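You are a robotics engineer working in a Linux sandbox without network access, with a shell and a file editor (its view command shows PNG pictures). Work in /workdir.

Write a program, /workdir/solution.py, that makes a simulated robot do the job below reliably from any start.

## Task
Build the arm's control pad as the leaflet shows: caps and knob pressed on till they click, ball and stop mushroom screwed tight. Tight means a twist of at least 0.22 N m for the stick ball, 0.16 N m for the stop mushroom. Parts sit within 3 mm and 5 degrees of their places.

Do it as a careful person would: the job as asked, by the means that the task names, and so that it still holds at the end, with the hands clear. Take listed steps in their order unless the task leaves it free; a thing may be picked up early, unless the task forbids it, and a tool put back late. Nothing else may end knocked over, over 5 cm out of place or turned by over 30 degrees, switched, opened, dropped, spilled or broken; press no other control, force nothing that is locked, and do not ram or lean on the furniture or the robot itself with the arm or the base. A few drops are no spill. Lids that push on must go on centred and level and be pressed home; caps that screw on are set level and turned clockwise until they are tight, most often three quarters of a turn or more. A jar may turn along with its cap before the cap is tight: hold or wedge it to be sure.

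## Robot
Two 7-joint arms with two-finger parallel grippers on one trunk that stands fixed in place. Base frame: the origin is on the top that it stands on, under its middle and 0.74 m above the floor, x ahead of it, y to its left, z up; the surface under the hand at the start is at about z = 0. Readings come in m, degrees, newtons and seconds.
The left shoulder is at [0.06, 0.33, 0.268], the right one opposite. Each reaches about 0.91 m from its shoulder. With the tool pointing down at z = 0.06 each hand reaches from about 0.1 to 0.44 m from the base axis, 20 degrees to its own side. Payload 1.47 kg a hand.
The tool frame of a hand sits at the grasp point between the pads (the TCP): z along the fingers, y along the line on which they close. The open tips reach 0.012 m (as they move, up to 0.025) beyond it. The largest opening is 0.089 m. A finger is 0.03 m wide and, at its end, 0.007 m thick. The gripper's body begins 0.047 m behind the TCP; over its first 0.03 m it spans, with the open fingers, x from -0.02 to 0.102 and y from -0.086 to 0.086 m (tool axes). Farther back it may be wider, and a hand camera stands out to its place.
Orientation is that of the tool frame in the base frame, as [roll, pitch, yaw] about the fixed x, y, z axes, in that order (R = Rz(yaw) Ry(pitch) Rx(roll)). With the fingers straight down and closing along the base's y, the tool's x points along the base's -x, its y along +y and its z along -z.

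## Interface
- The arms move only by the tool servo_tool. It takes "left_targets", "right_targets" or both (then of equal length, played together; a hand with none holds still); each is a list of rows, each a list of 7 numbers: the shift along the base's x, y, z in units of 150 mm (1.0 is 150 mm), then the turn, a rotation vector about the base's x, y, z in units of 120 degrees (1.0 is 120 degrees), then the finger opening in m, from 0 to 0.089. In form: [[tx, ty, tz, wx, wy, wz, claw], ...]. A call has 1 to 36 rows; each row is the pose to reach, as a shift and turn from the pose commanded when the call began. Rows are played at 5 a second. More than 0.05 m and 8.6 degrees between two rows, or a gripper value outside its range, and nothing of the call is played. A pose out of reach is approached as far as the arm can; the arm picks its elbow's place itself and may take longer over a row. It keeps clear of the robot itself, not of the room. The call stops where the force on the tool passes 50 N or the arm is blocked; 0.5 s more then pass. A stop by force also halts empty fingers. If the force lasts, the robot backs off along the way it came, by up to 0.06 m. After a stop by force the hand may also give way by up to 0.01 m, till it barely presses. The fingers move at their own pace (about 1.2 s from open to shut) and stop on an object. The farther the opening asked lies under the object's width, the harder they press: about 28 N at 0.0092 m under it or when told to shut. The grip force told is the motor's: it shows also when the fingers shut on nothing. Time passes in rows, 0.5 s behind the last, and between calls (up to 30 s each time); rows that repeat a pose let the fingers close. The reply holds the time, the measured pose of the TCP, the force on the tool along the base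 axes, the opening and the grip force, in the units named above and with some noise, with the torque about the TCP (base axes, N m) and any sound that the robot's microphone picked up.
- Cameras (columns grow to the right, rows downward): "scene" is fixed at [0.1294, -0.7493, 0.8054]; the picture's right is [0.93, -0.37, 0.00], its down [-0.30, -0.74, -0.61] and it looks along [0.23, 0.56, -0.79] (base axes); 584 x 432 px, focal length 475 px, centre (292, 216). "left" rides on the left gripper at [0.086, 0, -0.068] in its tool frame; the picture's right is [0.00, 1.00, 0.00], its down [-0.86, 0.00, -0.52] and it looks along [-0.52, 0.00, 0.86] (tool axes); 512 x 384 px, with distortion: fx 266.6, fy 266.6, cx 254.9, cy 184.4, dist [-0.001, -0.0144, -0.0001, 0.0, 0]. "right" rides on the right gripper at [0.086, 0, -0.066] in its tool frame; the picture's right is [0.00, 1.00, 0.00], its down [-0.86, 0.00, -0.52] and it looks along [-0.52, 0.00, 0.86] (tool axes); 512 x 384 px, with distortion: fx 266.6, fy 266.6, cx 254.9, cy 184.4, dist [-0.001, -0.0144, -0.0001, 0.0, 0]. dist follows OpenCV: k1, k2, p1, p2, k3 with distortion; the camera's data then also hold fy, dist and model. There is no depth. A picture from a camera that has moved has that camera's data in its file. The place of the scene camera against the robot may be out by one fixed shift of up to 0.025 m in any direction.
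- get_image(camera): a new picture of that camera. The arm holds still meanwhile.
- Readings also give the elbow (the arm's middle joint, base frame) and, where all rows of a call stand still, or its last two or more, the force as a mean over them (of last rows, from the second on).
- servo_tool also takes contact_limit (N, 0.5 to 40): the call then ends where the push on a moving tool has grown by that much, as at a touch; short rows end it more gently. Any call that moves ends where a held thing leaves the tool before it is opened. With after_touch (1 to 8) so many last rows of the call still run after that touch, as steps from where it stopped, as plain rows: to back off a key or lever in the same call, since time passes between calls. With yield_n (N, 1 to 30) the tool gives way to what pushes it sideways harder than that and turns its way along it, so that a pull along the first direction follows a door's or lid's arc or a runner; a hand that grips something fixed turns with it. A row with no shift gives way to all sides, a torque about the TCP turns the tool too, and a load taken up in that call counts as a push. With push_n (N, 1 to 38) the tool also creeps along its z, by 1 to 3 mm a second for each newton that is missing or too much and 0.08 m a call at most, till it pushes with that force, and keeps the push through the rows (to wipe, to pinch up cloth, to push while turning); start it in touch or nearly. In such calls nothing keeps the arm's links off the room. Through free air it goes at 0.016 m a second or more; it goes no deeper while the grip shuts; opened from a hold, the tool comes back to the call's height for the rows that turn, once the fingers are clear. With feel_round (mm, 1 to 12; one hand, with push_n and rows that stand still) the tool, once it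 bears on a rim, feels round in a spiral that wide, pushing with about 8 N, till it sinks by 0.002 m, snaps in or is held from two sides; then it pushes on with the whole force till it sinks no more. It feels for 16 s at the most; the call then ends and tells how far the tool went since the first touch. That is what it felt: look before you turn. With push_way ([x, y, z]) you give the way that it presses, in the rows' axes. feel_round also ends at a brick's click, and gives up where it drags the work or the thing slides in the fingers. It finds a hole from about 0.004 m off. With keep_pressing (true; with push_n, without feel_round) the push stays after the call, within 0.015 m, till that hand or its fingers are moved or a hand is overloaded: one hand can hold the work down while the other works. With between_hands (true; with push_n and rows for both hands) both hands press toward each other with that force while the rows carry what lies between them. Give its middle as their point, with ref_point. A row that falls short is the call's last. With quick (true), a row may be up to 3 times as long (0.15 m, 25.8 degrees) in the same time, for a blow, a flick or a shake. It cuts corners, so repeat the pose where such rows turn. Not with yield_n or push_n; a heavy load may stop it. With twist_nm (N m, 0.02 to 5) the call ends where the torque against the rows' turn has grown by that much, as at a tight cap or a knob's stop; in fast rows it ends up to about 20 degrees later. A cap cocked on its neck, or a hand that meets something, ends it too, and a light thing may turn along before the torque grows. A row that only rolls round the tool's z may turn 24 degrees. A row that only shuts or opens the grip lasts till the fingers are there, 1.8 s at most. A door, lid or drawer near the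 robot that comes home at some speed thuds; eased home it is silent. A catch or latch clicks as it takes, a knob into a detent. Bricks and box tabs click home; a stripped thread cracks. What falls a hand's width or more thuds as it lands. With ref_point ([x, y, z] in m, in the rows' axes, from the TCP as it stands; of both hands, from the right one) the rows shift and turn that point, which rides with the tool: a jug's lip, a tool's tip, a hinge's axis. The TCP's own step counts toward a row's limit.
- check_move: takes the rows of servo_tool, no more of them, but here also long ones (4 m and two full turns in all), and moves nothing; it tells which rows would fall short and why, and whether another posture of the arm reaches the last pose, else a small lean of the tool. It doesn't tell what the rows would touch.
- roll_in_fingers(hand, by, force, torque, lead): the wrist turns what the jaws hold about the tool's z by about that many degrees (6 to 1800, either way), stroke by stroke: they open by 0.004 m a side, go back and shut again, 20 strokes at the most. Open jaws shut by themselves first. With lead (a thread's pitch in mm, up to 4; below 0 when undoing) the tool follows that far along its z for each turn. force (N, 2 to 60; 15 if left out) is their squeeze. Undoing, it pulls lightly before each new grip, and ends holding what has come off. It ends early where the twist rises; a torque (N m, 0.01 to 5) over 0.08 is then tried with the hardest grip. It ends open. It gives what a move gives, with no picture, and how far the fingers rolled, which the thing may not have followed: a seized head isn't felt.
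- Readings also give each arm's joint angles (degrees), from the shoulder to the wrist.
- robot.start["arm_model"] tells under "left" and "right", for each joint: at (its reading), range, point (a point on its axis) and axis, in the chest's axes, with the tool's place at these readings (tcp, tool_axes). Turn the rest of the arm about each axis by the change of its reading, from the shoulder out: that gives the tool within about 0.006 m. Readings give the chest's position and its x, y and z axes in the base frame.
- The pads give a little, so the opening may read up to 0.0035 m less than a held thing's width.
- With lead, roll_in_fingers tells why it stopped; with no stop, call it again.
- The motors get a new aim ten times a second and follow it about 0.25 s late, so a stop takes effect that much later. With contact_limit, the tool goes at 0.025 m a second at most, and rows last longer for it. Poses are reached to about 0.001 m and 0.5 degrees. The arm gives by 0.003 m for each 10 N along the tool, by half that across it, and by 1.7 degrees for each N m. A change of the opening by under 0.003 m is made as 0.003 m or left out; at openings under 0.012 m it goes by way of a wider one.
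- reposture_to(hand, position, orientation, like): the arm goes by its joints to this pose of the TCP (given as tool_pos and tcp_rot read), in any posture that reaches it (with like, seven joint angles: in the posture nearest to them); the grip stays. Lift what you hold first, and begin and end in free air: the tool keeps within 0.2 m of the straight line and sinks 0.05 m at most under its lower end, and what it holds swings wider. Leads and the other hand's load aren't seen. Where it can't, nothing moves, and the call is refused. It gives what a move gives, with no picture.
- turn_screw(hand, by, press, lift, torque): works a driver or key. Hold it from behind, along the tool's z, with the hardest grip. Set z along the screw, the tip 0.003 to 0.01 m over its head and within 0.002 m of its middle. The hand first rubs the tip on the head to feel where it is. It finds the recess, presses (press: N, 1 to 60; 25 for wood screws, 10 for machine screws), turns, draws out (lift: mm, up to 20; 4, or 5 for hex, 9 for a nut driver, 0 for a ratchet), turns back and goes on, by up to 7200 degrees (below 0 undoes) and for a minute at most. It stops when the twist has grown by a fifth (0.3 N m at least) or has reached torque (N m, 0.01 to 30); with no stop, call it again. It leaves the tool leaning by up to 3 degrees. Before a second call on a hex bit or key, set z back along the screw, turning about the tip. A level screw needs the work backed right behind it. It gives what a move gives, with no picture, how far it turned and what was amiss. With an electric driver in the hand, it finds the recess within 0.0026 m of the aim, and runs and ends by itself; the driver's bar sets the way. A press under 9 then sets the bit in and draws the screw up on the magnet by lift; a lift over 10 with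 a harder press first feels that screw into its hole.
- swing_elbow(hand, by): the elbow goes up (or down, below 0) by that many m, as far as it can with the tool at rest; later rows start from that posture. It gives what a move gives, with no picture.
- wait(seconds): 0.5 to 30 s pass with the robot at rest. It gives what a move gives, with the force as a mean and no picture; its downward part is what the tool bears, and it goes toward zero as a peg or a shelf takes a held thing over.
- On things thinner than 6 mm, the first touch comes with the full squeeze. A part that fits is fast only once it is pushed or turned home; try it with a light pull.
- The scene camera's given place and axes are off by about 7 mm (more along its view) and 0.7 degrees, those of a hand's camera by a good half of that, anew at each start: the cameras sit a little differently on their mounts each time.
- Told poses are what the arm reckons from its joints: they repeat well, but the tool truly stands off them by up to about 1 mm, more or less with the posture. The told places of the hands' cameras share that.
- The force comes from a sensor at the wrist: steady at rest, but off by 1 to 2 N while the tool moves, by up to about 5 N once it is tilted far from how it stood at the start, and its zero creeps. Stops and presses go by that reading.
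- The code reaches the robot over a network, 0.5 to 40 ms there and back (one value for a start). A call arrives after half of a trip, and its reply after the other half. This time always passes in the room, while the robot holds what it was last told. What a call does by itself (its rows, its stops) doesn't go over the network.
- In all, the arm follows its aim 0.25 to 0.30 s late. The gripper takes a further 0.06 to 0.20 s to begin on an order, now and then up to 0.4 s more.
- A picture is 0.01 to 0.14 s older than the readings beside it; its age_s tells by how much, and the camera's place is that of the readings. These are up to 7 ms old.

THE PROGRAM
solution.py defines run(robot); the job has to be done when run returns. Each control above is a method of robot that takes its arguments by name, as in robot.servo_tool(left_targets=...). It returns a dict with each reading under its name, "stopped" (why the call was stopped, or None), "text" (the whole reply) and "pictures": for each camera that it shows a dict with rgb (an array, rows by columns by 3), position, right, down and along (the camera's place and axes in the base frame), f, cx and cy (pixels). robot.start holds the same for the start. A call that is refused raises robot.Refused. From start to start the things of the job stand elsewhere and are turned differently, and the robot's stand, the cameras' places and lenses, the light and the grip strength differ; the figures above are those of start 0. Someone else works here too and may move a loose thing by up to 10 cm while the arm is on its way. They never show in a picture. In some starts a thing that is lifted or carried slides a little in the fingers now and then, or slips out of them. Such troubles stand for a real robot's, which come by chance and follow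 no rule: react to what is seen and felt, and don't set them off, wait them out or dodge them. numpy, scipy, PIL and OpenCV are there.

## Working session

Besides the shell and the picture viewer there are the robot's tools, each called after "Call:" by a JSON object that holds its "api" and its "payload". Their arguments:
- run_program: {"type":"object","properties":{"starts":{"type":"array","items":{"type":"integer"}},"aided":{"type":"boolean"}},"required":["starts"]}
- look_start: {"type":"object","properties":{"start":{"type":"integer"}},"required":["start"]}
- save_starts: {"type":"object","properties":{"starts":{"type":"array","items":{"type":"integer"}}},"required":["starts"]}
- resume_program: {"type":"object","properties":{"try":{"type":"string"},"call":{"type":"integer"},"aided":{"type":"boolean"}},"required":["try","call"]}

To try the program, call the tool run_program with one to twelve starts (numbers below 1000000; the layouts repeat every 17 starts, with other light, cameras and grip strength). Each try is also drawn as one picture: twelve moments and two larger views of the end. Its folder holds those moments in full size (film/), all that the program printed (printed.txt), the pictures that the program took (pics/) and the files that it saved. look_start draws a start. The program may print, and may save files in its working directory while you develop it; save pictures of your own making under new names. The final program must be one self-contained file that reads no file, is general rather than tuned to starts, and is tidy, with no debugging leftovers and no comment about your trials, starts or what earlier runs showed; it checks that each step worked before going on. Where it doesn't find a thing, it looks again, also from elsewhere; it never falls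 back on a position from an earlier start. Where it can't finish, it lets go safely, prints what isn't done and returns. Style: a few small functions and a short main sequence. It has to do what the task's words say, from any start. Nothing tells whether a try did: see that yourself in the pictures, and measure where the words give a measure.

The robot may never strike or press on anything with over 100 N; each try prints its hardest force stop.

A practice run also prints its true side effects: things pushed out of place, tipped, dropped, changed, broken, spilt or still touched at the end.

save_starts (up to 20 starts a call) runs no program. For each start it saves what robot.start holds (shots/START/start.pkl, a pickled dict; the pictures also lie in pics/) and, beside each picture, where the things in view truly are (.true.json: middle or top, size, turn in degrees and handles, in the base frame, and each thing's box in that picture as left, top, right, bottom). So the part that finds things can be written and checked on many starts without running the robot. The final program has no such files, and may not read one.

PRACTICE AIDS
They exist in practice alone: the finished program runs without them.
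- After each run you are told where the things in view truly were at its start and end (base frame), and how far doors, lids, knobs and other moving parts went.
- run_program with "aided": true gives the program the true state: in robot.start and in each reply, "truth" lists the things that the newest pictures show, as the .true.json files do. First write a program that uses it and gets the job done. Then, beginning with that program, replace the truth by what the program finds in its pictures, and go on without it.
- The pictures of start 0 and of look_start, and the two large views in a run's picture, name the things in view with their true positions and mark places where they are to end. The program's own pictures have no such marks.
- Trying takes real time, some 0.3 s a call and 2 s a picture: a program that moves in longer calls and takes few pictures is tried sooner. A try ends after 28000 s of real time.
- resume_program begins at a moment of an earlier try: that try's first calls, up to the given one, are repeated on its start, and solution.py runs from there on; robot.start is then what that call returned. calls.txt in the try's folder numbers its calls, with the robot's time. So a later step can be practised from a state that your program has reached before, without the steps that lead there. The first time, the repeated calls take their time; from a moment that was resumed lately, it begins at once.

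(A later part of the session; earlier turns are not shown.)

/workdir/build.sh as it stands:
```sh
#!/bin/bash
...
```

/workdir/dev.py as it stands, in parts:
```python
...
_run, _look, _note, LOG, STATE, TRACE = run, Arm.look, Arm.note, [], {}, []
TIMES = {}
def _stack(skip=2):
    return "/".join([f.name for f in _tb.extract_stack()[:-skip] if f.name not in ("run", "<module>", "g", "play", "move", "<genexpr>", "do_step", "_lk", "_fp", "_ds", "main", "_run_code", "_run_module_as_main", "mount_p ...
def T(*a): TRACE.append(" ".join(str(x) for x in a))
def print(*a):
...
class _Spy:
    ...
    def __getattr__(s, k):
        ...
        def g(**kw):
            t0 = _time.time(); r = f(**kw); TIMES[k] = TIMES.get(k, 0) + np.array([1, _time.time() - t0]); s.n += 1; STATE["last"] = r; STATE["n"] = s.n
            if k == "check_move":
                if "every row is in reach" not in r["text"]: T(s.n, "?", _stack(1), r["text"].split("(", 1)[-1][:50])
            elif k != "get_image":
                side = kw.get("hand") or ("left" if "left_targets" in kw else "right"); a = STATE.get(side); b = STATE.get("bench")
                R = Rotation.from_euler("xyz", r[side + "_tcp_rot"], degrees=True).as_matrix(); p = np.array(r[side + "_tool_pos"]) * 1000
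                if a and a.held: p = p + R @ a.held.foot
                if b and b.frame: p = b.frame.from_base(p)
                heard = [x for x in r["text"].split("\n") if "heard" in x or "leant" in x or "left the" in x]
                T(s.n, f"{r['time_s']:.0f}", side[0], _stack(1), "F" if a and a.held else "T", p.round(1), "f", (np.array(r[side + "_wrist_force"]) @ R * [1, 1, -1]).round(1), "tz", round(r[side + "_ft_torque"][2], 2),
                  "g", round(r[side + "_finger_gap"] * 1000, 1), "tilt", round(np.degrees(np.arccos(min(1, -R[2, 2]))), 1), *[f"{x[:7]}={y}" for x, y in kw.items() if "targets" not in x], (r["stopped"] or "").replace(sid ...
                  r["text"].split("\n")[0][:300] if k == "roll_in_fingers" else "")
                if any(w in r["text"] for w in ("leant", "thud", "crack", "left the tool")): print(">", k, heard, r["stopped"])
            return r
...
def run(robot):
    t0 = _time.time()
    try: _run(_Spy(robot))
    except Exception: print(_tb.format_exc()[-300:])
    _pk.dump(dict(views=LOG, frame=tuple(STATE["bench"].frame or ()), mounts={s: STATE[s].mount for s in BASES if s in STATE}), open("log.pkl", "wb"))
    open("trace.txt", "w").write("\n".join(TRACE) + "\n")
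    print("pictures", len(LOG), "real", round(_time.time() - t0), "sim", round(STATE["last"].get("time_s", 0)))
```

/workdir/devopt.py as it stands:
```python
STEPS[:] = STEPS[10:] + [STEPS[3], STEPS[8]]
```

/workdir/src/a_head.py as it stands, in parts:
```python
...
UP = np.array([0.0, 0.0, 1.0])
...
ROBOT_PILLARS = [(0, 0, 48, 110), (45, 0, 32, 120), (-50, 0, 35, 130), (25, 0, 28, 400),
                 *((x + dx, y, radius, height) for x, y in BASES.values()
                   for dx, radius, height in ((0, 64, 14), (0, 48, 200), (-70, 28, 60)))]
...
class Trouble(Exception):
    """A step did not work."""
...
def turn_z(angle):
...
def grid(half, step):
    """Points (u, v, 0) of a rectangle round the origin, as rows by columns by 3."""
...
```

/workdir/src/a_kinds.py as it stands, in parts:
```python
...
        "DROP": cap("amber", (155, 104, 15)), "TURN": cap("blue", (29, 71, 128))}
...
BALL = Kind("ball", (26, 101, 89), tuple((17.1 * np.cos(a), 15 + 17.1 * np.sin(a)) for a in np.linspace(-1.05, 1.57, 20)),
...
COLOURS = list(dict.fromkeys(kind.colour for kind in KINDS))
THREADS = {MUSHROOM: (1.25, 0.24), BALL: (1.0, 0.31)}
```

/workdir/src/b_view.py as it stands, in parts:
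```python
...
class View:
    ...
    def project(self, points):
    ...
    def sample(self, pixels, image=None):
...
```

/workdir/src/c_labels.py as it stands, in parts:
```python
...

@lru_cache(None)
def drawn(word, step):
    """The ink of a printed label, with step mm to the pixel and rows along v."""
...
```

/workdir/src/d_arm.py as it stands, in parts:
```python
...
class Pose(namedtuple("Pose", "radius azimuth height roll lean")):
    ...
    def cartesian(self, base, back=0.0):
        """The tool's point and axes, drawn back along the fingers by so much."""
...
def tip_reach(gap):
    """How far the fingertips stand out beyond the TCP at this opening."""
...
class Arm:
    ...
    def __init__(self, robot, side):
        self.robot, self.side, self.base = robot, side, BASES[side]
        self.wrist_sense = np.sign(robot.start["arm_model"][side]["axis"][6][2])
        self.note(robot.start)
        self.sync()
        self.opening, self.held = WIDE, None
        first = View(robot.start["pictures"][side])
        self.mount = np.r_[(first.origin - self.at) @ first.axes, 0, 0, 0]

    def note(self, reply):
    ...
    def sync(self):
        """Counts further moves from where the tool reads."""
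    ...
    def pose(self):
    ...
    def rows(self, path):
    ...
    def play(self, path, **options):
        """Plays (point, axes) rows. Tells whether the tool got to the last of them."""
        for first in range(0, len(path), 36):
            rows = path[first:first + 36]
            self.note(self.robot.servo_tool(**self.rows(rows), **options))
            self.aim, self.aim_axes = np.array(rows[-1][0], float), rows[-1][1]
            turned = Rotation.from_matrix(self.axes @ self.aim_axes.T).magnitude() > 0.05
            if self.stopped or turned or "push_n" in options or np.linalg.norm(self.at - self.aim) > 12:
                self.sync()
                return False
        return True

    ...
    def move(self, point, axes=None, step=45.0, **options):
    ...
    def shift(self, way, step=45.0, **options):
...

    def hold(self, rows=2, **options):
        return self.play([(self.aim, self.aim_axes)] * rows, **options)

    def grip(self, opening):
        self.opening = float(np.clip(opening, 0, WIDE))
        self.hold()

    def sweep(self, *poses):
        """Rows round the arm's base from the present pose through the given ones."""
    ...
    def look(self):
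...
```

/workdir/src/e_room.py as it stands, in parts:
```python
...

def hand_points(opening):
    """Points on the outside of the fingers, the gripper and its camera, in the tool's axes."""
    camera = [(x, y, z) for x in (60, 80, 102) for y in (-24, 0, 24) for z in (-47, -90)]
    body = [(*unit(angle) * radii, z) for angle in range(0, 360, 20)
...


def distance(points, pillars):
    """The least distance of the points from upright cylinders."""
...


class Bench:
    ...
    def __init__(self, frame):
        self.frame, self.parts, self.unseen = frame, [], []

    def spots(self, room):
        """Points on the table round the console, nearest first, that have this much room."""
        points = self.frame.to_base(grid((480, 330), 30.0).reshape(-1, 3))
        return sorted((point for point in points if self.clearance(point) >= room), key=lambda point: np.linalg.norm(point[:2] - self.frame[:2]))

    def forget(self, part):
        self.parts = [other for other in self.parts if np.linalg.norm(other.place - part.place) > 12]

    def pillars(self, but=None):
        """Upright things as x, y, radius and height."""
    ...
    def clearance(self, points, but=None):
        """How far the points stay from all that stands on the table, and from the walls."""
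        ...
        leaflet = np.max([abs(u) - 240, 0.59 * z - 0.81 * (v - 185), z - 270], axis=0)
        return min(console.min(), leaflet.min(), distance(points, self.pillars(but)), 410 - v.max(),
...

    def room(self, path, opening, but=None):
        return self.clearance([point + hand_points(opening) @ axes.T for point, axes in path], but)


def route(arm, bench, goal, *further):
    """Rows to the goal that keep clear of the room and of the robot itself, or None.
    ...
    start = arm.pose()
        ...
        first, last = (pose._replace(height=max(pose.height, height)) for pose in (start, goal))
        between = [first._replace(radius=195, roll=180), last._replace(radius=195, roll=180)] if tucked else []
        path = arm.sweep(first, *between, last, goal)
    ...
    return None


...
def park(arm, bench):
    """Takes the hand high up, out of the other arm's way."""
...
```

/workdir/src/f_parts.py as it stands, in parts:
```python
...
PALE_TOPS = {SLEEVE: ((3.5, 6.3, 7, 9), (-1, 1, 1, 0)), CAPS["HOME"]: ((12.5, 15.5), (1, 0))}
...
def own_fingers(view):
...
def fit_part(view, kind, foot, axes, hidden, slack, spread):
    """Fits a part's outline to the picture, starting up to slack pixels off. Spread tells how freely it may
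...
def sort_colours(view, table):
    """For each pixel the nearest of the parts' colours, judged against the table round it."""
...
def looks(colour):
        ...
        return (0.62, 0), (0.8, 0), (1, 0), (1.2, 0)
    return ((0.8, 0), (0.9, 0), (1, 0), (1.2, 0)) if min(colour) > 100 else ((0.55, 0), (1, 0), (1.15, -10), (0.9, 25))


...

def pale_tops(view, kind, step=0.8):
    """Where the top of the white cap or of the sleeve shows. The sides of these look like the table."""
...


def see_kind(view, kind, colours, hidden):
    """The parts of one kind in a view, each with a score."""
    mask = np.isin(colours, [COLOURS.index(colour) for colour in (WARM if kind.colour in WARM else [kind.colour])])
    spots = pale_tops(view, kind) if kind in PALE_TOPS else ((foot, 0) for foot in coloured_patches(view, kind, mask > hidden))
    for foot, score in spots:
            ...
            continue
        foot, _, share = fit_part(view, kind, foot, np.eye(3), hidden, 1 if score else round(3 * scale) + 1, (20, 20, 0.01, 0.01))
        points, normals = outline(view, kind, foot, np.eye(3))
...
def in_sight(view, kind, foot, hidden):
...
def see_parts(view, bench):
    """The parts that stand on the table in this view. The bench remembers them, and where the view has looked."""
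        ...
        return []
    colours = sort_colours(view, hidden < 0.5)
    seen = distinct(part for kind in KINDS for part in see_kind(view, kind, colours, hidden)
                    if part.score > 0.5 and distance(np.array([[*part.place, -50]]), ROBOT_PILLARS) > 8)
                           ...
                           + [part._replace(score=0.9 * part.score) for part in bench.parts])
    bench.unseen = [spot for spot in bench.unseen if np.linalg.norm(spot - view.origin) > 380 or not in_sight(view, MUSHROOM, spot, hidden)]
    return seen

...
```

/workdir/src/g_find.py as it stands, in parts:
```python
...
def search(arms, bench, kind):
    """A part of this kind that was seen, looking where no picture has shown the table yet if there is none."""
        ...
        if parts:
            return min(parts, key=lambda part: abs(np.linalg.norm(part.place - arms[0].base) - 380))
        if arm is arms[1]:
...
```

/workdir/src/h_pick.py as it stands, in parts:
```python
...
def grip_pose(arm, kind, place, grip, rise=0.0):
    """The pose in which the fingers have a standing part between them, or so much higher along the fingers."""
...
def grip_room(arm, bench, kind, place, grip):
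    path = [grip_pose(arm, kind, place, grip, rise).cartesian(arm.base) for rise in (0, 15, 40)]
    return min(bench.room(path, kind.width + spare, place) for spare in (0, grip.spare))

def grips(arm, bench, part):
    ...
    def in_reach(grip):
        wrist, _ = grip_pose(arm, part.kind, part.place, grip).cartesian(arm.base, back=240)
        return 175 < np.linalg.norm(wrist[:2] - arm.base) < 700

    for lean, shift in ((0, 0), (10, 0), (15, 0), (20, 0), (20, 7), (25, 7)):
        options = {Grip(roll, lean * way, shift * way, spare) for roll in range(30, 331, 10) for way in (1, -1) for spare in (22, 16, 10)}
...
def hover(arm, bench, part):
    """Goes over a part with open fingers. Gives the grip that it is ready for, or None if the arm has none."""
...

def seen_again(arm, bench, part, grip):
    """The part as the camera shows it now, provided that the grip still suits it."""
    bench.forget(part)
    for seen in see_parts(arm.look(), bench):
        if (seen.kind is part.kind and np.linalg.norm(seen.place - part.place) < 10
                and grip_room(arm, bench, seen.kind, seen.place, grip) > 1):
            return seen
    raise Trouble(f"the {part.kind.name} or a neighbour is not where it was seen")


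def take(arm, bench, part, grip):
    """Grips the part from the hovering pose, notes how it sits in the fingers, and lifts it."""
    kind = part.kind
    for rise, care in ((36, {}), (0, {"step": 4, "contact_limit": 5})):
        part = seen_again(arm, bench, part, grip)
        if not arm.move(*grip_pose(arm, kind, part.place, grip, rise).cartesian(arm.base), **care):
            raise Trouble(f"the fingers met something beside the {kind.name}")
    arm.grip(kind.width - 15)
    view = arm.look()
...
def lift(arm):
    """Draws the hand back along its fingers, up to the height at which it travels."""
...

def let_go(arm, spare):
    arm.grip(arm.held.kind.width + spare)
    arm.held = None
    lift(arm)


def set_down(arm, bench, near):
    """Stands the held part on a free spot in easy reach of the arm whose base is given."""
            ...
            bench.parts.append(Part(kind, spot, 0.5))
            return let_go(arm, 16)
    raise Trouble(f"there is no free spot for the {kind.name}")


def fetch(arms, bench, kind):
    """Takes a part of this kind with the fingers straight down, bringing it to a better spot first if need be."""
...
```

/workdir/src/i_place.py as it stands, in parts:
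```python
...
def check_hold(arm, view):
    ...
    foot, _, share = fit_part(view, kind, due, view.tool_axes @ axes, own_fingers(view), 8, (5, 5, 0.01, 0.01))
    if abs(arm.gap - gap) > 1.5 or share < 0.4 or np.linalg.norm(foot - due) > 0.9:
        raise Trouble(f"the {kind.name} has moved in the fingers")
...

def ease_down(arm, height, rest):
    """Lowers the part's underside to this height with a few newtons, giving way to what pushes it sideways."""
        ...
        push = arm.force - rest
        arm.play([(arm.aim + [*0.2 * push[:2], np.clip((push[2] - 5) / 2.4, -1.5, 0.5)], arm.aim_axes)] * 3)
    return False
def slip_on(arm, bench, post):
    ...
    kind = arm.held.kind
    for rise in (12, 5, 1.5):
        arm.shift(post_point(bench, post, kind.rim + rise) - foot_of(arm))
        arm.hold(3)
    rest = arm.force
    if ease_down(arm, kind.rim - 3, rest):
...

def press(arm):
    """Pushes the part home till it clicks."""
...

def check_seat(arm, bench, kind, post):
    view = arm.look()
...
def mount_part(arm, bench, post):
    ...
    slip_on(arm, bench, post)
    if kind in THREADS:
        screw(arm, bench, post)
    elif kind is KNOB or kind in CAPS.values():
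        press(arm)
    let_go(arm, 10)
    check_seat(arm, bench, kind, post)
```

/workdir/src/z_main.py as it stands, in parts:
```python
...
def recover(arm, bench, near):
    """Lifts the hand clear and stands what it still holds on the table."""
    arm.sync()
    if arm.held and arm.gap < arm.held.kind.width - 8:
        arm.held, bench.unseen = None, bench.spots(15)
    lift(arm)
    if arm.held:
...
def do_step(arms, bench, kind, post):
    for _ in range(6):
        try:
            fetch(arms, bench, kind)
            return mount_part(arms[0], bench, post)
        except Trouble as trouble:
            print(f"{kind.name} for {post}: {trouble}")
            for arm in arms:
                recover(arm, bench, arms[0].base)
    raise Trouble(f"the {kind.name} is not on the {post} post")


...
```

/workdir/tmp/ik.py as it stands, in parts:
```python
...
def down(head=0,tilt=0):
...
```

```bash
cd /workdir && python3 - <<'E'
def sub(f,*pairs):
    s=open(f).read()
    for a,b in pairs:
        if isinstance(a,tuple): i=s.index(a[0]); j=s.index(a[1],i) if a[1] else len(s); s=s[:i]+b+s[j:]
        else: assert a in s,(f,a); s=s.replace(a,b)
    open(f,'w').write(s)
import inspect; open('tmp/sub.py','w').write('''def sub(f,*pairs):
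    f='/workdir/'+f; s=open(f).read()
    for a,b in pairs:
        if isinstance(a,tuple): i=s.index(a[0]); j=s.index(a[1],i) if a[1] else len(s); s=s[:i]+b+s[j:]
        else: assert a in s,(f,a); s=s.replace(a,b)
    open(f,'w').write(s)
''')
sub('src/d_arm.py',
('''        for first in range(0, len(path), 36):''','''        path = path if options else path + path[-1:]
        for first in range(0, len(path), 36):'''),
('''            self.aim, self.aim_axes = np.array(rows[-1][0], float), rows[-1][1]
''','''            self.aim, self.aim_axes = np.array(rows[-1][0], float), rows[-1][1]
            if self.held and self.gap < self.held.gap - 5:
                self.sync()
                raise Trouble(f"the {self.held.kind.name} is no longer in the fingers")
'''),
("def hold(self, rows=2,","def hold(self, rows=1,"),
("        self.hold()\n        self.sync()\n","        self.sync()\n"))
sub('src/e_room.py',
("def hand_points","@lru_cache(None)\ndef hand_points"),
('''self.pillars(but)), 410 - v.max(),
                   distance(points, ROBOT_PILLARS))''','''self.pillars(but)), 410 - v.max())'''),
(("    def room(self","def route"),'''    def room(self, path, opening, but=None):
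        return self.clearance(swept(path, opening), but)


'''),
("def distance(",'''def swept(path, opening):
    return np.vstack([point + hand_points(opening) @ axes.T for point, axes in path])


def distance('''),
(("        return sorted((point for","    def forget"),'''        free = [point for point in points if min(self.clearance(point), distance(point[None], ROBOT_PILLARS)) >= room]
        return sorted(free, key=lambda point: np.linalg.norm(point[:2] - self.frame[:2]))

    def doubt(self, place):
        """Marks the table round a place as the next to be looked at."""
        near = [spot for spot in self.spots(15) if np.linalg.norm(spot[:2] - place) < 130]
        self.unseen = sorted(near, key=lambda spot: np.linalg.norm(spot[:2] - place)) + self.unseen

'''),
("self.frame, self.parts, self.unseen = frame, [], []","self.frame, self.parts, self.unseen, self.blocked = frame, [], [], []"),
("between = [first._replace(radius=195, roll=180), last._replace(radius=195, roll=180)] if tucked else []","between = [pose._replace(radius=195, roll=180, lean=0) for pose in (first, last) if tucked]"))
sub('src/f_parts.py',
(("def pale_tops","def see_kind"),'''def pale_tops(view):
    """Where the white cap and the sleeve may stand, each with a score. Their sides look like the table, so only their tops tell."""
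    points = grid((320, 320), 1.0) + [*view.origin[:2], 20.5]
    pixels, found = view.project(points), {}
    pale = view.sample(pixels) @ np.float32([-0.3, 0.3, 1])
    for kind, (radii, shades) in PALE_TOPS.items():
        pattern = np.float32(np.interp(np.linalg.norm(grid([radii[-1] + 2] * 2, 1.0), axis=-1), radii, shades))
        score, strength = (cv2.matchTemplate(np.pad(pale, len(pattern) // 2), pattern, method)
                           for method in (cv2.TM_CCOEFF_NORMED, cv2.TM_CCOEFF))
        peaks = (score == cv2.dilate(score, np.ones((17, 17)))) & (score > 0.55) & (strength > 8 * pattern.std() * pattern.size)
        found[kind] = list(zip(points[peaks] * [1, 1, 0], score[peaks]))
    return found


'''),
("def see_kind(view, kind, colours, hidden)","def see_kind(view, kind, colours, tops, hidden)"),
("pale_tops(view, kind) if kind in PALE_TOPS","tops[kind] if kind in tops"),
("1 if score else round(3 * scale) + 1","round(scale) + 1 if score else round(3 * scale) + 1"),
("    colours = sort_colours(view, hidden < 0.5)\n","    colours, tops = sort_colours(view, hidden < 0.5), pale_tops(view)\n"),
("see_kind(view, kind, colours, hidden)\n","see_kind(view, kind, colours, tops, hidden)\n"),
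("(0.9, 25))","(1, 40))"),
("    bench.unseen = [spot for spot in bench.unseen if np.linalg.norm(spot - view.origin) > 380 or not in_sight(view, MUSHROOM, spot, hidden)]",
 "    bench.unseen = [spot for spot in bench.unseen\n                    if np.linalg.norm(spot - view.origin) > 380 or not in_sight(view, MUSHROOM, spot, hidden)]"))
sub('src/g_find.py',("min(parts, key=lambda part: abs(np.linalg.norm(part.place - arms[0].base) - 380))","parts[0]"))
sub('src/h_pick.py',
("    return min(bench.room(path, kind.width + spare, place) for spare in (0, grip.spare))",
 "    points = np.vstack([swept(path, kind.width + spare) for spare in (0, grip.spare)])\n    return min(bench.clearance(points, place), distance(points, ROBOT_PILLARS))"),
('''        wrist, _ = grip_pose(arm, part.kind, part.place, grip).cartesian(arm.base, back=240)
        return 175 < np.linalg.norm(wrist[:2] - arm.base) < 700
''','''        wrist, _ = grip_pose(arm, part.kind, part.place, grip).cartesian(arm.base, back=240)
        return 175 < np.linalg.norm(wrist[:2] - arm.base) < 700 and not any(
            np.linalg.norm(place - part.place) < 10 and np.allclose(failed[:3], grip[:3], atol=4) for place, failed in bench.blocked)
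'''),
(("def seen_again","def take"),'''def seen_again(arm, bench, part, grip):
    """The part as the camera shows it now, provided that the grip still suits it."""
    view = arm.look()
    bench.forget(part)
    there = [seen for seen in see_parts(view, bench) if np.linalg.norm(seen.place - part.place) < 10]
    if not there:
        foot, _, share = fit_part(view, part.kind, np.r_[part.place, 0], np.eye(3), own_fingers(view), 6, (5, 5, 0.01, 0.01))
        there = [part._replace(place=foot[:2])] * bool(share > 0.6)
        bench.parts += there
    if not there or there[0].kind is not part.kind:
        bench.doubt(part.place)
        raise Trouble(f"the {part.kind.name} is not where it was seen")
    if grip_room(arm, bench, part.kind, there[0].place, grip) < 1:
        raise Trouble(f"something is in the way beside the {part.kind.name}")
    return there[0]


'''),
('''            raise Trouble(f"the fingers met something beside the {kind.name}")''','''            bench.blocked.append((part.place, grip))
            raise Trouble(f"the fingers did not get down beside the {kind.name}")'''),
('''def let_go(arm, spare):
    arm.grip(arm.held.kind.width + spare)
    arm.held = None
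    lift(arm)
''','''def let_go(arm, spare):
    kind, arm.held = arm.held.kind, None
    arm.grip(kind.width + spare)
'''),
("            return let_go(arm, 16)\n","            let_go(arm, 16)\n            return lift(arm)\n"),
(("def fetch",None),'''def take_any(arms, bench, parts):
    """Takes the first of the parts for which one of the arms has a grip. Gives that arm."""
    for part, (arm, other) in product(parts, (arms, arms[::-1])):
        park(other, bench)
        if grip := hover(arm, bench, part):
            take(arm, bench, part, grip)
            return arm
    bench.forget(parts[0])
    bench.doubt(parts[0].place)
    raise Trouble(f"the {parts[0].kind.name} is out of reach")


def fetch(arms, bench, kind):
    """Takes a part of this kind with the first arm's fingers straight down. If need be, the part
    is first brought to a better spot, or its neighbours are."""
    for _ in range(4):
        part = search(arms, bench, kind)
        crowd = [other for other in bench.parts if 12 < np.linalg.norm(other.place - part.place) < 80]
        arm = take_any(arms, bench, [part, *crowd])
        if arm is arms[0] and arm.held.kind is kind and arm.held.grip.lean == 0:
            return
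        set_down(arm, bench, arms[0].base)
    raise Trouble(f"the {kind.name} cannot be taken from straight above")
'''))
sub('src/i_place.py',
(("    if abs(arm.gap - gap) > 1.5","def ease_down"),'''    least, most = (0.2, 3.0) if kind is SLEEVE else (0.55, 0.9)
    if abs(arm.gap - gap) > 1.5 or share < least or np.linalg.norm(foot - due) > most:
        raise Trouble(f"the {kind.name} has moved in the fingers")
    if kind is not SLEEVE:
        arm.held = arm.held._replace(foot=(foot - view.tool) @ view.tool_axes)


'''),
("        arm.play([(arm.aim + [*0.2 * push[:2], np.clip((push[2] - 5) / 2.4, -1.5, 0.5)], arm.aim_axes)] * 3)","        arm.shift([*0.2 * push[:2], np.clip((push[2] - 5) / 2.4, -1.5, 0.5)])"),
("(12, 5, 1.5)","(9, 4, 1.2)"),("        arm.hold(3)\n    rest = arm.force","    rest = arm.force"),
(("def press","def check_seat"),'''def clicks(arm, force):
    arm.hold(8, push_n=force)
    heard = "snap" in arm.text or "click" in arm.text
    arm.shift(force / 2.4 * UP)
    arm.sync()
    return heard


def press(arm):
    """Pushes the part home till it clicks: in the grip, and if that is too little, with the shut fingertips."""
    kind = arm.held.kind
    heard = clicks(arm, 12)
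    let_go(arm, 10)
    if not heard:
        arm.move(np.r_[arm.aim[:2], kind.seat + kind.height + tip_reach(0) + 4])
        arm.grip(0)
        arm.shift(-10 * UP, step=1.0, contact_limit=3)
        heard = any(clicks(arm, force) for force in (20, 25, 30))
    return heard


def screw(arm):
    """Turns the part down its thread and tightens it. Tells whether it then bears the twist asked for."""
    kind, (pitch, tight) = arm.held.kind, THREADS[arm.held.kind]
    arm.held = None
    for _ in range(4):
        arm.note(arm.robot.roll_in_fingers(hand=arm.side, by=1800, force=15, torque=0.12, lead=pitch))
        arm.sync()
        arm.opening = kind.width + 12
        if "twist" in (arm.stopped or "") and twist(arm, kind, 1.45 * tight) > 1.1 * tight:
            return True
    return False


def twist(arm, kind, enough):
    """Turns on in small steps with the hardest grip. Gives the twist that the wrist felt at least twice."""
    arm.play(arm.sweep(arm.pose()._replace(roll=200, lean=0)))
    rest, felt = arm.torque[2], [0, 0]
    arm.grip(kind.width - 15)
    while len(felt) < 20 and sorted(felt)[-2] < enough:
        arm.move(arm.aim, turn_z(-4) @ arm.aim_axes, twist_nm=5)
        felt.append(arm.torque[2] - rest)
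    arm.grip(kind.width + 12)
    return sorted(felt)[-2]


'''),
(("    if kind in THREADS:",None),'''    if kind in THREADS:
        screw(arm)
    elif kind is KNOB or kind in CAPS.values():
        press(arm)
    else:
        let_go(arm, 10)
    lift(arm)
    check_seat(arm, bench, kind, post)
'''))
sub('src/a_kinds.py',("(1.25, 0.24), BALL: (1.0, 0.31)","(1.25, 0.16), BALL: (1.0, 0.22)"))
sub('src/z_main.py',
("        arm.held, bench.unseen = None, bench.spots(15)\n","        arm.held = None\n        bench.doubt(arm.at[:2])\n"),
("arm.held.kind.width - 8","arm.held.gap - 5"),
("range(6)","range(10)"),
("            fetch(arms, bench, kind)\n","            for arm in arms:\n                recover(arm, bench, arms[0].base)\n            fetch(arms, bench, kind)\n"),
('''{trouble}")
            for arm in arms:
                recover(arm, bench, arms[0].base)
''','''{trouble}")
'''))
sub('dev.py',('print("pictures", len(LOG)','print({k: v.round().tolist() for k, v in TIMES.items()}, "cpu", round(_time.process_time()), "pictures", len(LOG)'),
('print(">", k, heard, r["stopped"])','print(">", heard[:1], "at", p.round())'),
('"hold", "shift"','"slip_on", "hold", "shift"'))
E
sed -i "s/^RUNS=.*/RUNS=['025_start0','027_start5','027_start16','029_start2','029_start3','029_start4','029_start6','029_start7','029_start12']/" tmp/common.py; echo > devopt.py; ./build.sh; python3 tmp/t9.py > tmp/t9.txt; grep -v 'FP\|MISS' tmp/t9.txt; grep FP tmp/t9.txt; grep MISS tmp/t9.txt | awk '{print $4}' | sort | uniq -c
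```

```text
1102 solution.py
025_start0 s/view 1.08 []
027_start5 s/view 0.83 []
027_start16 s/view 0.81 []
029_start2 s/view 1.01 []
029_start3 s/view 0.76 []
029_start4 s/view 0.75 []
029_start6 s/view 0.93 []
029_start7 s/view 0.76 []
029_start12 s/view 1.0 []
ring 197 score [0.5  0.55 0.67 0.74] err [1.04 2.44 4.33]
blue cap 55 score [0.52 0.55 0.68 0.82] err [1.09 2.42 3.76]
dust disc 32 score [0.51 0.53 0.61 0.87] err [1.39 2.77 2.99]
sleeve 46 score [0.59 0.67 0.74 0.82] err [1.4  2.74 3.3 ]
white cap 59 score [0.68 0.74 0.82 0.86] err [1.17 2.39 3.91]
mushroom 41 score [0.63 0.7  0.79 0.87] err [1.51 2.23 2.36]
amber cap 36 score [0.62 0.7  0.86 0.89] err [1.52 2.98 3.57]
purple cap 42 score [0.71 0.79 0.89 0.94] err [1.09 2.36 2.63]
green cap 67 score [0.67 0.73 0.89 0.92] err [0.99 2.3  3.07]
collar 31 score [0.56 0.72 0.79 0.88] err [1.57 3.47 4.05]
ball 44 score [0.55 0.57 0.67 0.76] err [0.94 2.06 2.58]
knob 15 score [0.91 0.92 0.98 0.99] err [0.65 1.23 1.31]
025_start0 1 FP sleeve [207. -52.] 0.65 [276. 246.]
025_start0 19 FP dust disc [ 165. -304.] 0.53 [201. 294.]
027_start5 12 FP sleeve [104. 387.] 0.6 [225. 331.]
029_start2 10 FP sleeve [ 198. -234.] 0.88 [262. 308.]
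      4 ball
      1 cap
      4 collar
      1 disc
      5 mushroom
      1 ring
      1 sleeve
```

```bash
cd /workdir; ls; wc -l src/*.py; cat build.sh; cat src/a_head.py src/a_kinds.py src/b_view.py src/c_labels.py
```

```text
build.sh
dev.py
devopt.py
e.py
lib0.py
lib1.py
pics
runs
shots
solution.py
src
start0
tmp
tr.sh
   64 src/a_head.py
   36 src/a_kinds.py
   65 src/b_view.py
   98 src/c_labels.py
  120 src/d_arm.py
   96 src/e_room.py
  201 src/f_parts.py
   59 src/g_find.py
  140 src/h_pick.py
  129 src/i_place.py
   33 src/z_main.py
 1041 total
#!/bin/bash
cd /workdir; cat src/*.py > solution.py; [ "$1" = final ] || cat dev.py devopt.py >> solution.py; python3 -m pyflakes solution.py 2>/dev/null; python3 -c "import solution"; wc -l solution.py
"""Builds the arm's control pad: rings, caps, knob, collar, mushroom, disc, sleeve and ball.

Lengths are in millimetres and angles in degrees. Places on the console are given as (u, v):
u to the right and v away from a reader of its labels, from the middle of its top.
"""
from collections import namedtuple
from contextlib import suppress
from functools import lru_cache
from itertools import cycle, product

import cv2
import numpy as np
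from scipy.ndimage import gaussian_filter1d
from scipy.optimize import least_squares
from scipy.spatial.transform import Rotation

UP = np.array([0.0, 0.0, 1.0])
WIDE, TRAVEL = 89.0, 140.0
BASES = {"left": np.array([60.0, 330.0]), "right": np.array([60.0, -330.0])}
ROBOT_PILLARS = [(0, 0, 48, 110), (45, 0, 32, 120), (-50, 0, 35, 130), (25, 0, 28, 400),
                 *((x + dx, y, radius, height) for x, y in BASES.values()
                   for dx, radius, height in ((0, 64, 14), (0, 48, 200), (-70, 28, 60)))]

# The console: half its length and width, the height of its top, its posts and printed labels.
HALF, TOP = np.array([145.0, 80.0]), 36.0
POSTS = {"HOME": (0, 21), "SLOW": (50, 21), "GRIP": (0, -37), "DROP": (50, -37), "TURN": (100, -37),
         "SPEED": (-62, 51), "STOP": (112, 35), "MOVE": (-85, -23)}
POST_ROOM = {"SPEED": (11, 61), "STOP": (24, 78), "MOVE": (21, 102)}
LABELS = {"HOME": (0, -3), "SLOW": (50, -3), "GRIP": (0, -61), "DROP": (50, -61), "TURN": (100, -61),
          "SPEED": (-62, 32), "MOVE": (-85, -55)}
LABEL_HALF = np.array([20.0, 5.5])
LETTER_WIDTHS = {"I": 3.06, "LT": 6.72, "EPSV": 7.34, "DHNRU": 7.94, "GO": 8.56, "M": 9.16, "W": 10.38}


class Trouble(Exception):
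    """A step did not work."""


def unit(angle):
    return np.array([np.cos(np.radians(angle)), np.sin(np.radians(angle))])


def bearing(vector):
    return np.degrees(np.arctan2(vector[1], vector[0]))


def turn_z(angle):
    return Rotation.from_euler("z", angle, degrees=True).as_matrix()


def grid(half, step):
    """Points (u, v, 0) of a rectangle round the origin, as rows by columns by 3."""
    u, v = np.meshgrid(*(np.arange(-round(h / step), round(h / step) + 1) * step for h in half))
    return np.dstack([u, v, 0 * u])


class Frame(namedtuple("Frame", "x y yaw")):
    """Where the console stands."""

    def to_base(self, points):
        return np.asarray(points) @ turn_z(self.yaw).T + [self.x, self.y, 0]

    def from_base(self, points):
        return (np.asarray(points) - [self.x, self.y, 0]) @ turn_z(self.yaw)


class Kind(namedtuple("Kind", "name colour profile bore width tips rim seat home")):
    """A sort of part: its outside as (radius, height) corners and the radius of its through hole;
    its width and the height of the fingertips where it is gripped; and the height of its underside
    where it meets its post, where it rests by its weight and where it is home."""

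    @property
    def radius(self):
        return max(radius for radius, _ in self.profile)

    @property
    def height(self):
        return self.profile[-1][1]


def cap(name, colour):
    return Kind(name + " cap", colour, ((10.6, 0), (14.7, 6.8), (14.7, 16.9), (12, 20)), (), 30, 9, 52, 47, 45)


WOOD, BLACK = (160, 122, 88), (44, 40, 37)
RING = Kind("ring", BLACK, ((16.8, 0.2), (17, 10.7), (15.7, 12)), ((12.5, 0.4), (12.3, 10.4)), 34, 2, 41.5, 36, 36)
CAPS = {"HOME": cap("white", (180, 178, 175)), "SLOW": cap("purple", (97, 46, 139)), "GRIP": cap("green", (37, 114, 31)),
        "DROP": cap("amber", (155, 104, 15)), "TURN": cap("blue", (29, 71, 128))}
KNOB = Kind("knob", (180, 90, 35), ((11, 0.2), (11, 17.5), (8.6, 20)), (), 22, 5, 51, 42, 40)
COLLAR = Kind("collar", (171, 134, 25), ((23.6, 0.8), (23.7, 10.6), (22.6, 12.5)), (), 47, 2, 48, 36, 36)
MUSHROOM = Kind("mushroom", (133, 26, 19), ((11.4, 0), (19.9, 11.4), (20, 20.3), (16.5, 23.9), (9, 26), (0, 27)), (), 40, 12, 60, 53, 49.5)
DISC = Kind("dust disc", BLACK, ((20.8, 0), (21, 2.3), (10.2, 12)), (), 21, 3, 70, 36, 36)
SLEEVE = Kind("sleeve", WOOD, ((7.6, 20.5), (7, 22)), ((5.25, 20.3), (6, 21.8)), 15.5, 8, 70, 48, 48)
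BALL = Kind("ball", (26, 101, 89), tuple((17.1 * np.cos(a), 15 + 17.1 * np.sin(a)) for a in np.linspace(-1.05, 1.57, 20)),
            (), 34.5, 7, 80, 72.5, 69)
STEPS = [*((RING, post) for post in CAPS), *((kind, post) for post, kind in CAPS.items()), (KNOB, "SPEED"),
         (COLLAR, "STOP"), (MUSHROOM, "STOP"), (DISC, "MOVE"), (SLEEVE, "MOVE"), (BALL, "MOVE")]
KINDS = list(dict.fromkeys(kind for kind, _ in STEPS))
COLOURS = list(dict.fromkeys(kind.colour for kind in KINDS))
THREADS = {MUSHROOM: (1.25, 0.16), BALL: (1.0, 0.22)}


# ---------------------------------------------------------------- pictures

class View:
    """A picture and the place of its camera. A hand's view also knows the tool's pose."""

    def __init__(self, picture, tool=None, tool_axes=None, gap=None):
        self.rgb = picture["rgb"].astype(np.float32)
        self.focal = np.array([picture["f"], picture.get("fy", picture["f"])])
        self.centre = np.array([picture["cx"], picture["cy"]])
        self.dist = picture.get("dist", np.zeros(5))
        self.told_axes = Rotation.from_matrix(np.array([picture[k] for k in ("right", "down", "along")]).T).as_matrix()
        self.origin, self.axes = np.array(picture["position"]) * 1000, self.told_axes
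        self.tool, self.tool_axes, self.gap = tool, tool_axes, gap

    def mounted(self, mount):
        """Places the camera by its mount: a shift from the tool and a small turn, in its own axes."""
        self.origin = self.tool + self.told_axes @ mount[:3]
        self.axes = self.told_axes @ Rotation.from_rotvec(mount[3:], degrees=True).as_matrix()
        return self

    def project(self, points):
        local = (np.asarray(points) - self.origin) @ self.axes
        depth = np.maximum(local[..., 2], 1e-3)
        x, y = local[..., 0] / depth, local[..., 1] / depth
        r2 = np.minimum(x * x + y * y, 2.5)
        k1, k2, p1, p2, k3 = self.dist
        gain = 1 + r2 * (k1 + r2 * (k2 + r2 * k3))
        bent = np.stack([x * gain + p2 * r2 + 2 * x * (p1 * y + p2 * x), y * gain + p1 * r2 + 2 * y * (p1 * y + p2 * x)], -1)
        return bent * self.focal + self.centre

    def inside(self, pixels, margin=1):
        return ((pixels >= margin) & (pixels <= np.array(self.rgb.shape[1::-1]) - 1 - margin)).all(-1)

    def sample(self, pixels, image=None):
        pixels = np.clip(pixels, -1e4, 1e4).astype(np.float32)
        return cv2.remap(self.rgb if image is None else image, pixels[..., 0], pixels[..., 1], cv2.INTER_LINEAR)


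def warmth(rgb):
    """High on the wooden table, near zero on grey things."""
    return (rgb[..., 0] - rgb[..., 2]) / (rgb.sum(-1) + 20)


def guess_consoles(view, step=5.0, count=4):
    """Likely places of the console in a wide view: a grey rectangle with table all round it."""
    middle = np.array([350.0, 0.0, TOP - 10])
    box = (np.abs(grid(HALF + 30, step)[..., :2]) <= HALF).all(-1)
    kernel = np.where(box, 1 / box.sum(), -1 / (~box).sum())
    found = []
    for yaw in range(-180, 1, 4):
        points = grid((520, 520), step) @ turn_z(yaw).T + middle
        pixels = view.project(points)
        seen, rgb = view.inside(pixels), view.sample(pixels)
        warm = warmth(rgb)
        grey = np.clip(2 - 3 * warm / np.percentile(warm[seen], 70), 0, 1)
        score = cv2.filter2D(np.where(seen, grey, 0.5), -1, kernel) * (np.linalg.norm(points - middle, axis=-1) < 380)
        best = np.unravel_index(score.argmax(), score.shape)
        found.append((score[best], Frame(*points[best][:2], yaw)))
    frames = []
    for _, frame in sorted(found, reverse=True):
        if all(np.hypot(frame.x - f.x, frame.y - f.y) > 50 or abs(frame.yaw - f.yaw) > 15 for f in frames):
            frames.append(frame)
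    return frames[:count]


# ---------------------------------------------------------------- reading the console's labels

@lru_cache(None)
def drawn(word, step):
    """The ink of a printed label, with step mm to the pixel and rows along v."""
    widths = [next(width for letters, width in LETTER_WIDTHS.items() if letter in letters) for letter in word]
    widths = np.array(widths) * min(1.0, 35.7 / sum(widths)) * 40
    sheet, left = np.zeros((450, 1610), np.float32), 805 - widths.sum() / 2
    for letter, width in zip(word, widths):
        glyph = cv2.putText(np.zeros((200, 200), np.uint8), letter, (40, 150), cv2.FONT_HERSHEY_SIMPLEX, 4, 1, 16)
        x, y, w, h = cv2.boundingRect(glyph)
        inset = 0 if letter in "TVW" else 24
        first, last = round(left + inset), round(left + width - inset)
        sheet[71:379, first:last] = cv2.resize(glyph[y:y + h, x:x + w].astype(np.float32), (last - first, 308))
        left += width
    small = cv2.resize(sheet[::-1], grid(LABEL_HALF, step).shape[1::-1], interpolation=cv2.INTER_AREA)
    return cv2.GaussianBlur(small, (0, 0), 1.6)


def ink(view, frame, middle, half, step):
    """How much darker than its surroundings each point of a piece of the console's top looks."""
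    pixels = view.project(frame.to_base(grid(half, step) + [*middle, TOP]))
    grey = view.sample(pixels).mean(-1) + 1
    size = int(5 / step) | 1
    paper = cv2.morphologyEx(cv2.GaussianBlur(grey, (0, 0), 0.5 / step), cv2.MORPH_CLOSE, np.ones((size, size)))
    return (1 - grey / cv2.blur(paper, (size, size))) * view.inside(pixels)


def summit(scores):
    """The highest score and its place from the middle, as columns and rows with fractions."""
    row, column = np.unravel_index(scores[1:-1, 1:-1].argmax(), np.array(scores.shape) - 2)
    near = scores[row:row + 3, column:column + 3]
    fraction = [np.clip((a - c) / min(2 * (a - 2 * b + c), -1e-6), -1, 1) for a, b, c in (near[1], near[:, 1])]
    return near[1, 1], np.array([column, row]) + 1 + fraction - (np.array(scores.shape[::-1]) - 1) / 2


def read_labels(view, frame, slack=5.0, step=0.25):
    """Pairs of a label's place on the console and its pixel, for those seen near where they are due."""
    found = []
    for word, place in LABELS.items():
        if view.inside(view.project(frame.to_base(grid(LABEL_HALF, 5.0) + [*place, TOP]))).all():
            patch = ink(view, frame, place, LABEL_HALF + slack, step)
            score, shift = summit(cv2.matchTemplate(patch, drawn(word, step), cv2.TM_CCOEFF_NORMED))
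            if score > 0.78:
                found.append(([*place, TOP], view.project(frame.to_base([*(place + shift * step), TOP]))))
    return found


def search_labels(view, frame, reach=130, turn=30):
    """The place near the given one where the pattern of all labels fits best."""
    pattern = np.zeros(grid(HALF, 1.0).shape[:2], np.float32)
    for word, place in LABELS.items():
        label = drawn(word, 1.0)
        column, row = np.round(place + HALF - LABEL_HALF).astype(int)
        pattern[row:row + label.shape[0], column:column + label.shape[1]] = label
    pattern -= cv2.GaussianBlur(pattern, (0, 0), 6)
    found = []
    for change in np.arange(-turn, turn + 1, 1.5):
        turned = frame._replace(yaw=frame.yaw + change)
        patch = np.clip(ink(view, turned, (0, 0), HALF + reach, 1.0), 0, 0.4)
        score, shift = summit(cv2.matchTemplate(patch, pattern, cv2.TM_CCORR))
        found.append((score, Frame(*turned.to_base([*shift, 0])[:2], turned.yaw)))
    return max(found)[1]


def misfit(view, frame, labels):
    return np.ravel([view.project(frame.to_base(place)) - pixel for place, pixel in labels])


def locate_console(view, frame, least=2):
    """Where the labels put the console, or None if too few of them can be read."""
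    labels = read_labels(view, frame)
    if len(labels) < least:
        frame = search_labels(view, frame)
        labels = read_labels(view, frame)
    if len(labels) < least:
        return None
    fit = least_squares(lambda x: np.r_[misfit(view, Frame(*x), labels), 0.2 * (x[2] - frame.yaw)], frame,
                        loss="soft_l1", f_scale=0.3)
    return Frame(*fit.x)


def fit_mount(views, frame, mount):
    """The camera's mount and the console's place that best explain the labels in views from all round."""
    def errors(x):
        parts = [misfit(view.mounted(x[3:]), Frame(*x[:3]), labels) for view, labels in sights]
        return np.concatenate(parts + [0.02 * (x[3:] - mount)])

    x = np.r_[frame, mount]
    for slack in (12.0, 3.0):
        sights = [(view, read_labels(view.mounted(x[3:]), Frame(*x[:3]), slack)) for view in views]
        fit = least_squares(errors, x, loss="soft_l1", f_scale=0.4)
        x = fit.x
    if sum(len(labels) > 1 for _, labels in sights) < 0.7 * len(views) or np.median(np.abs(fit.fun)) > 0.5:
        raise Trouble("the views of the console do not agree")
    return Frame(*x[:3]), x[3:]
```

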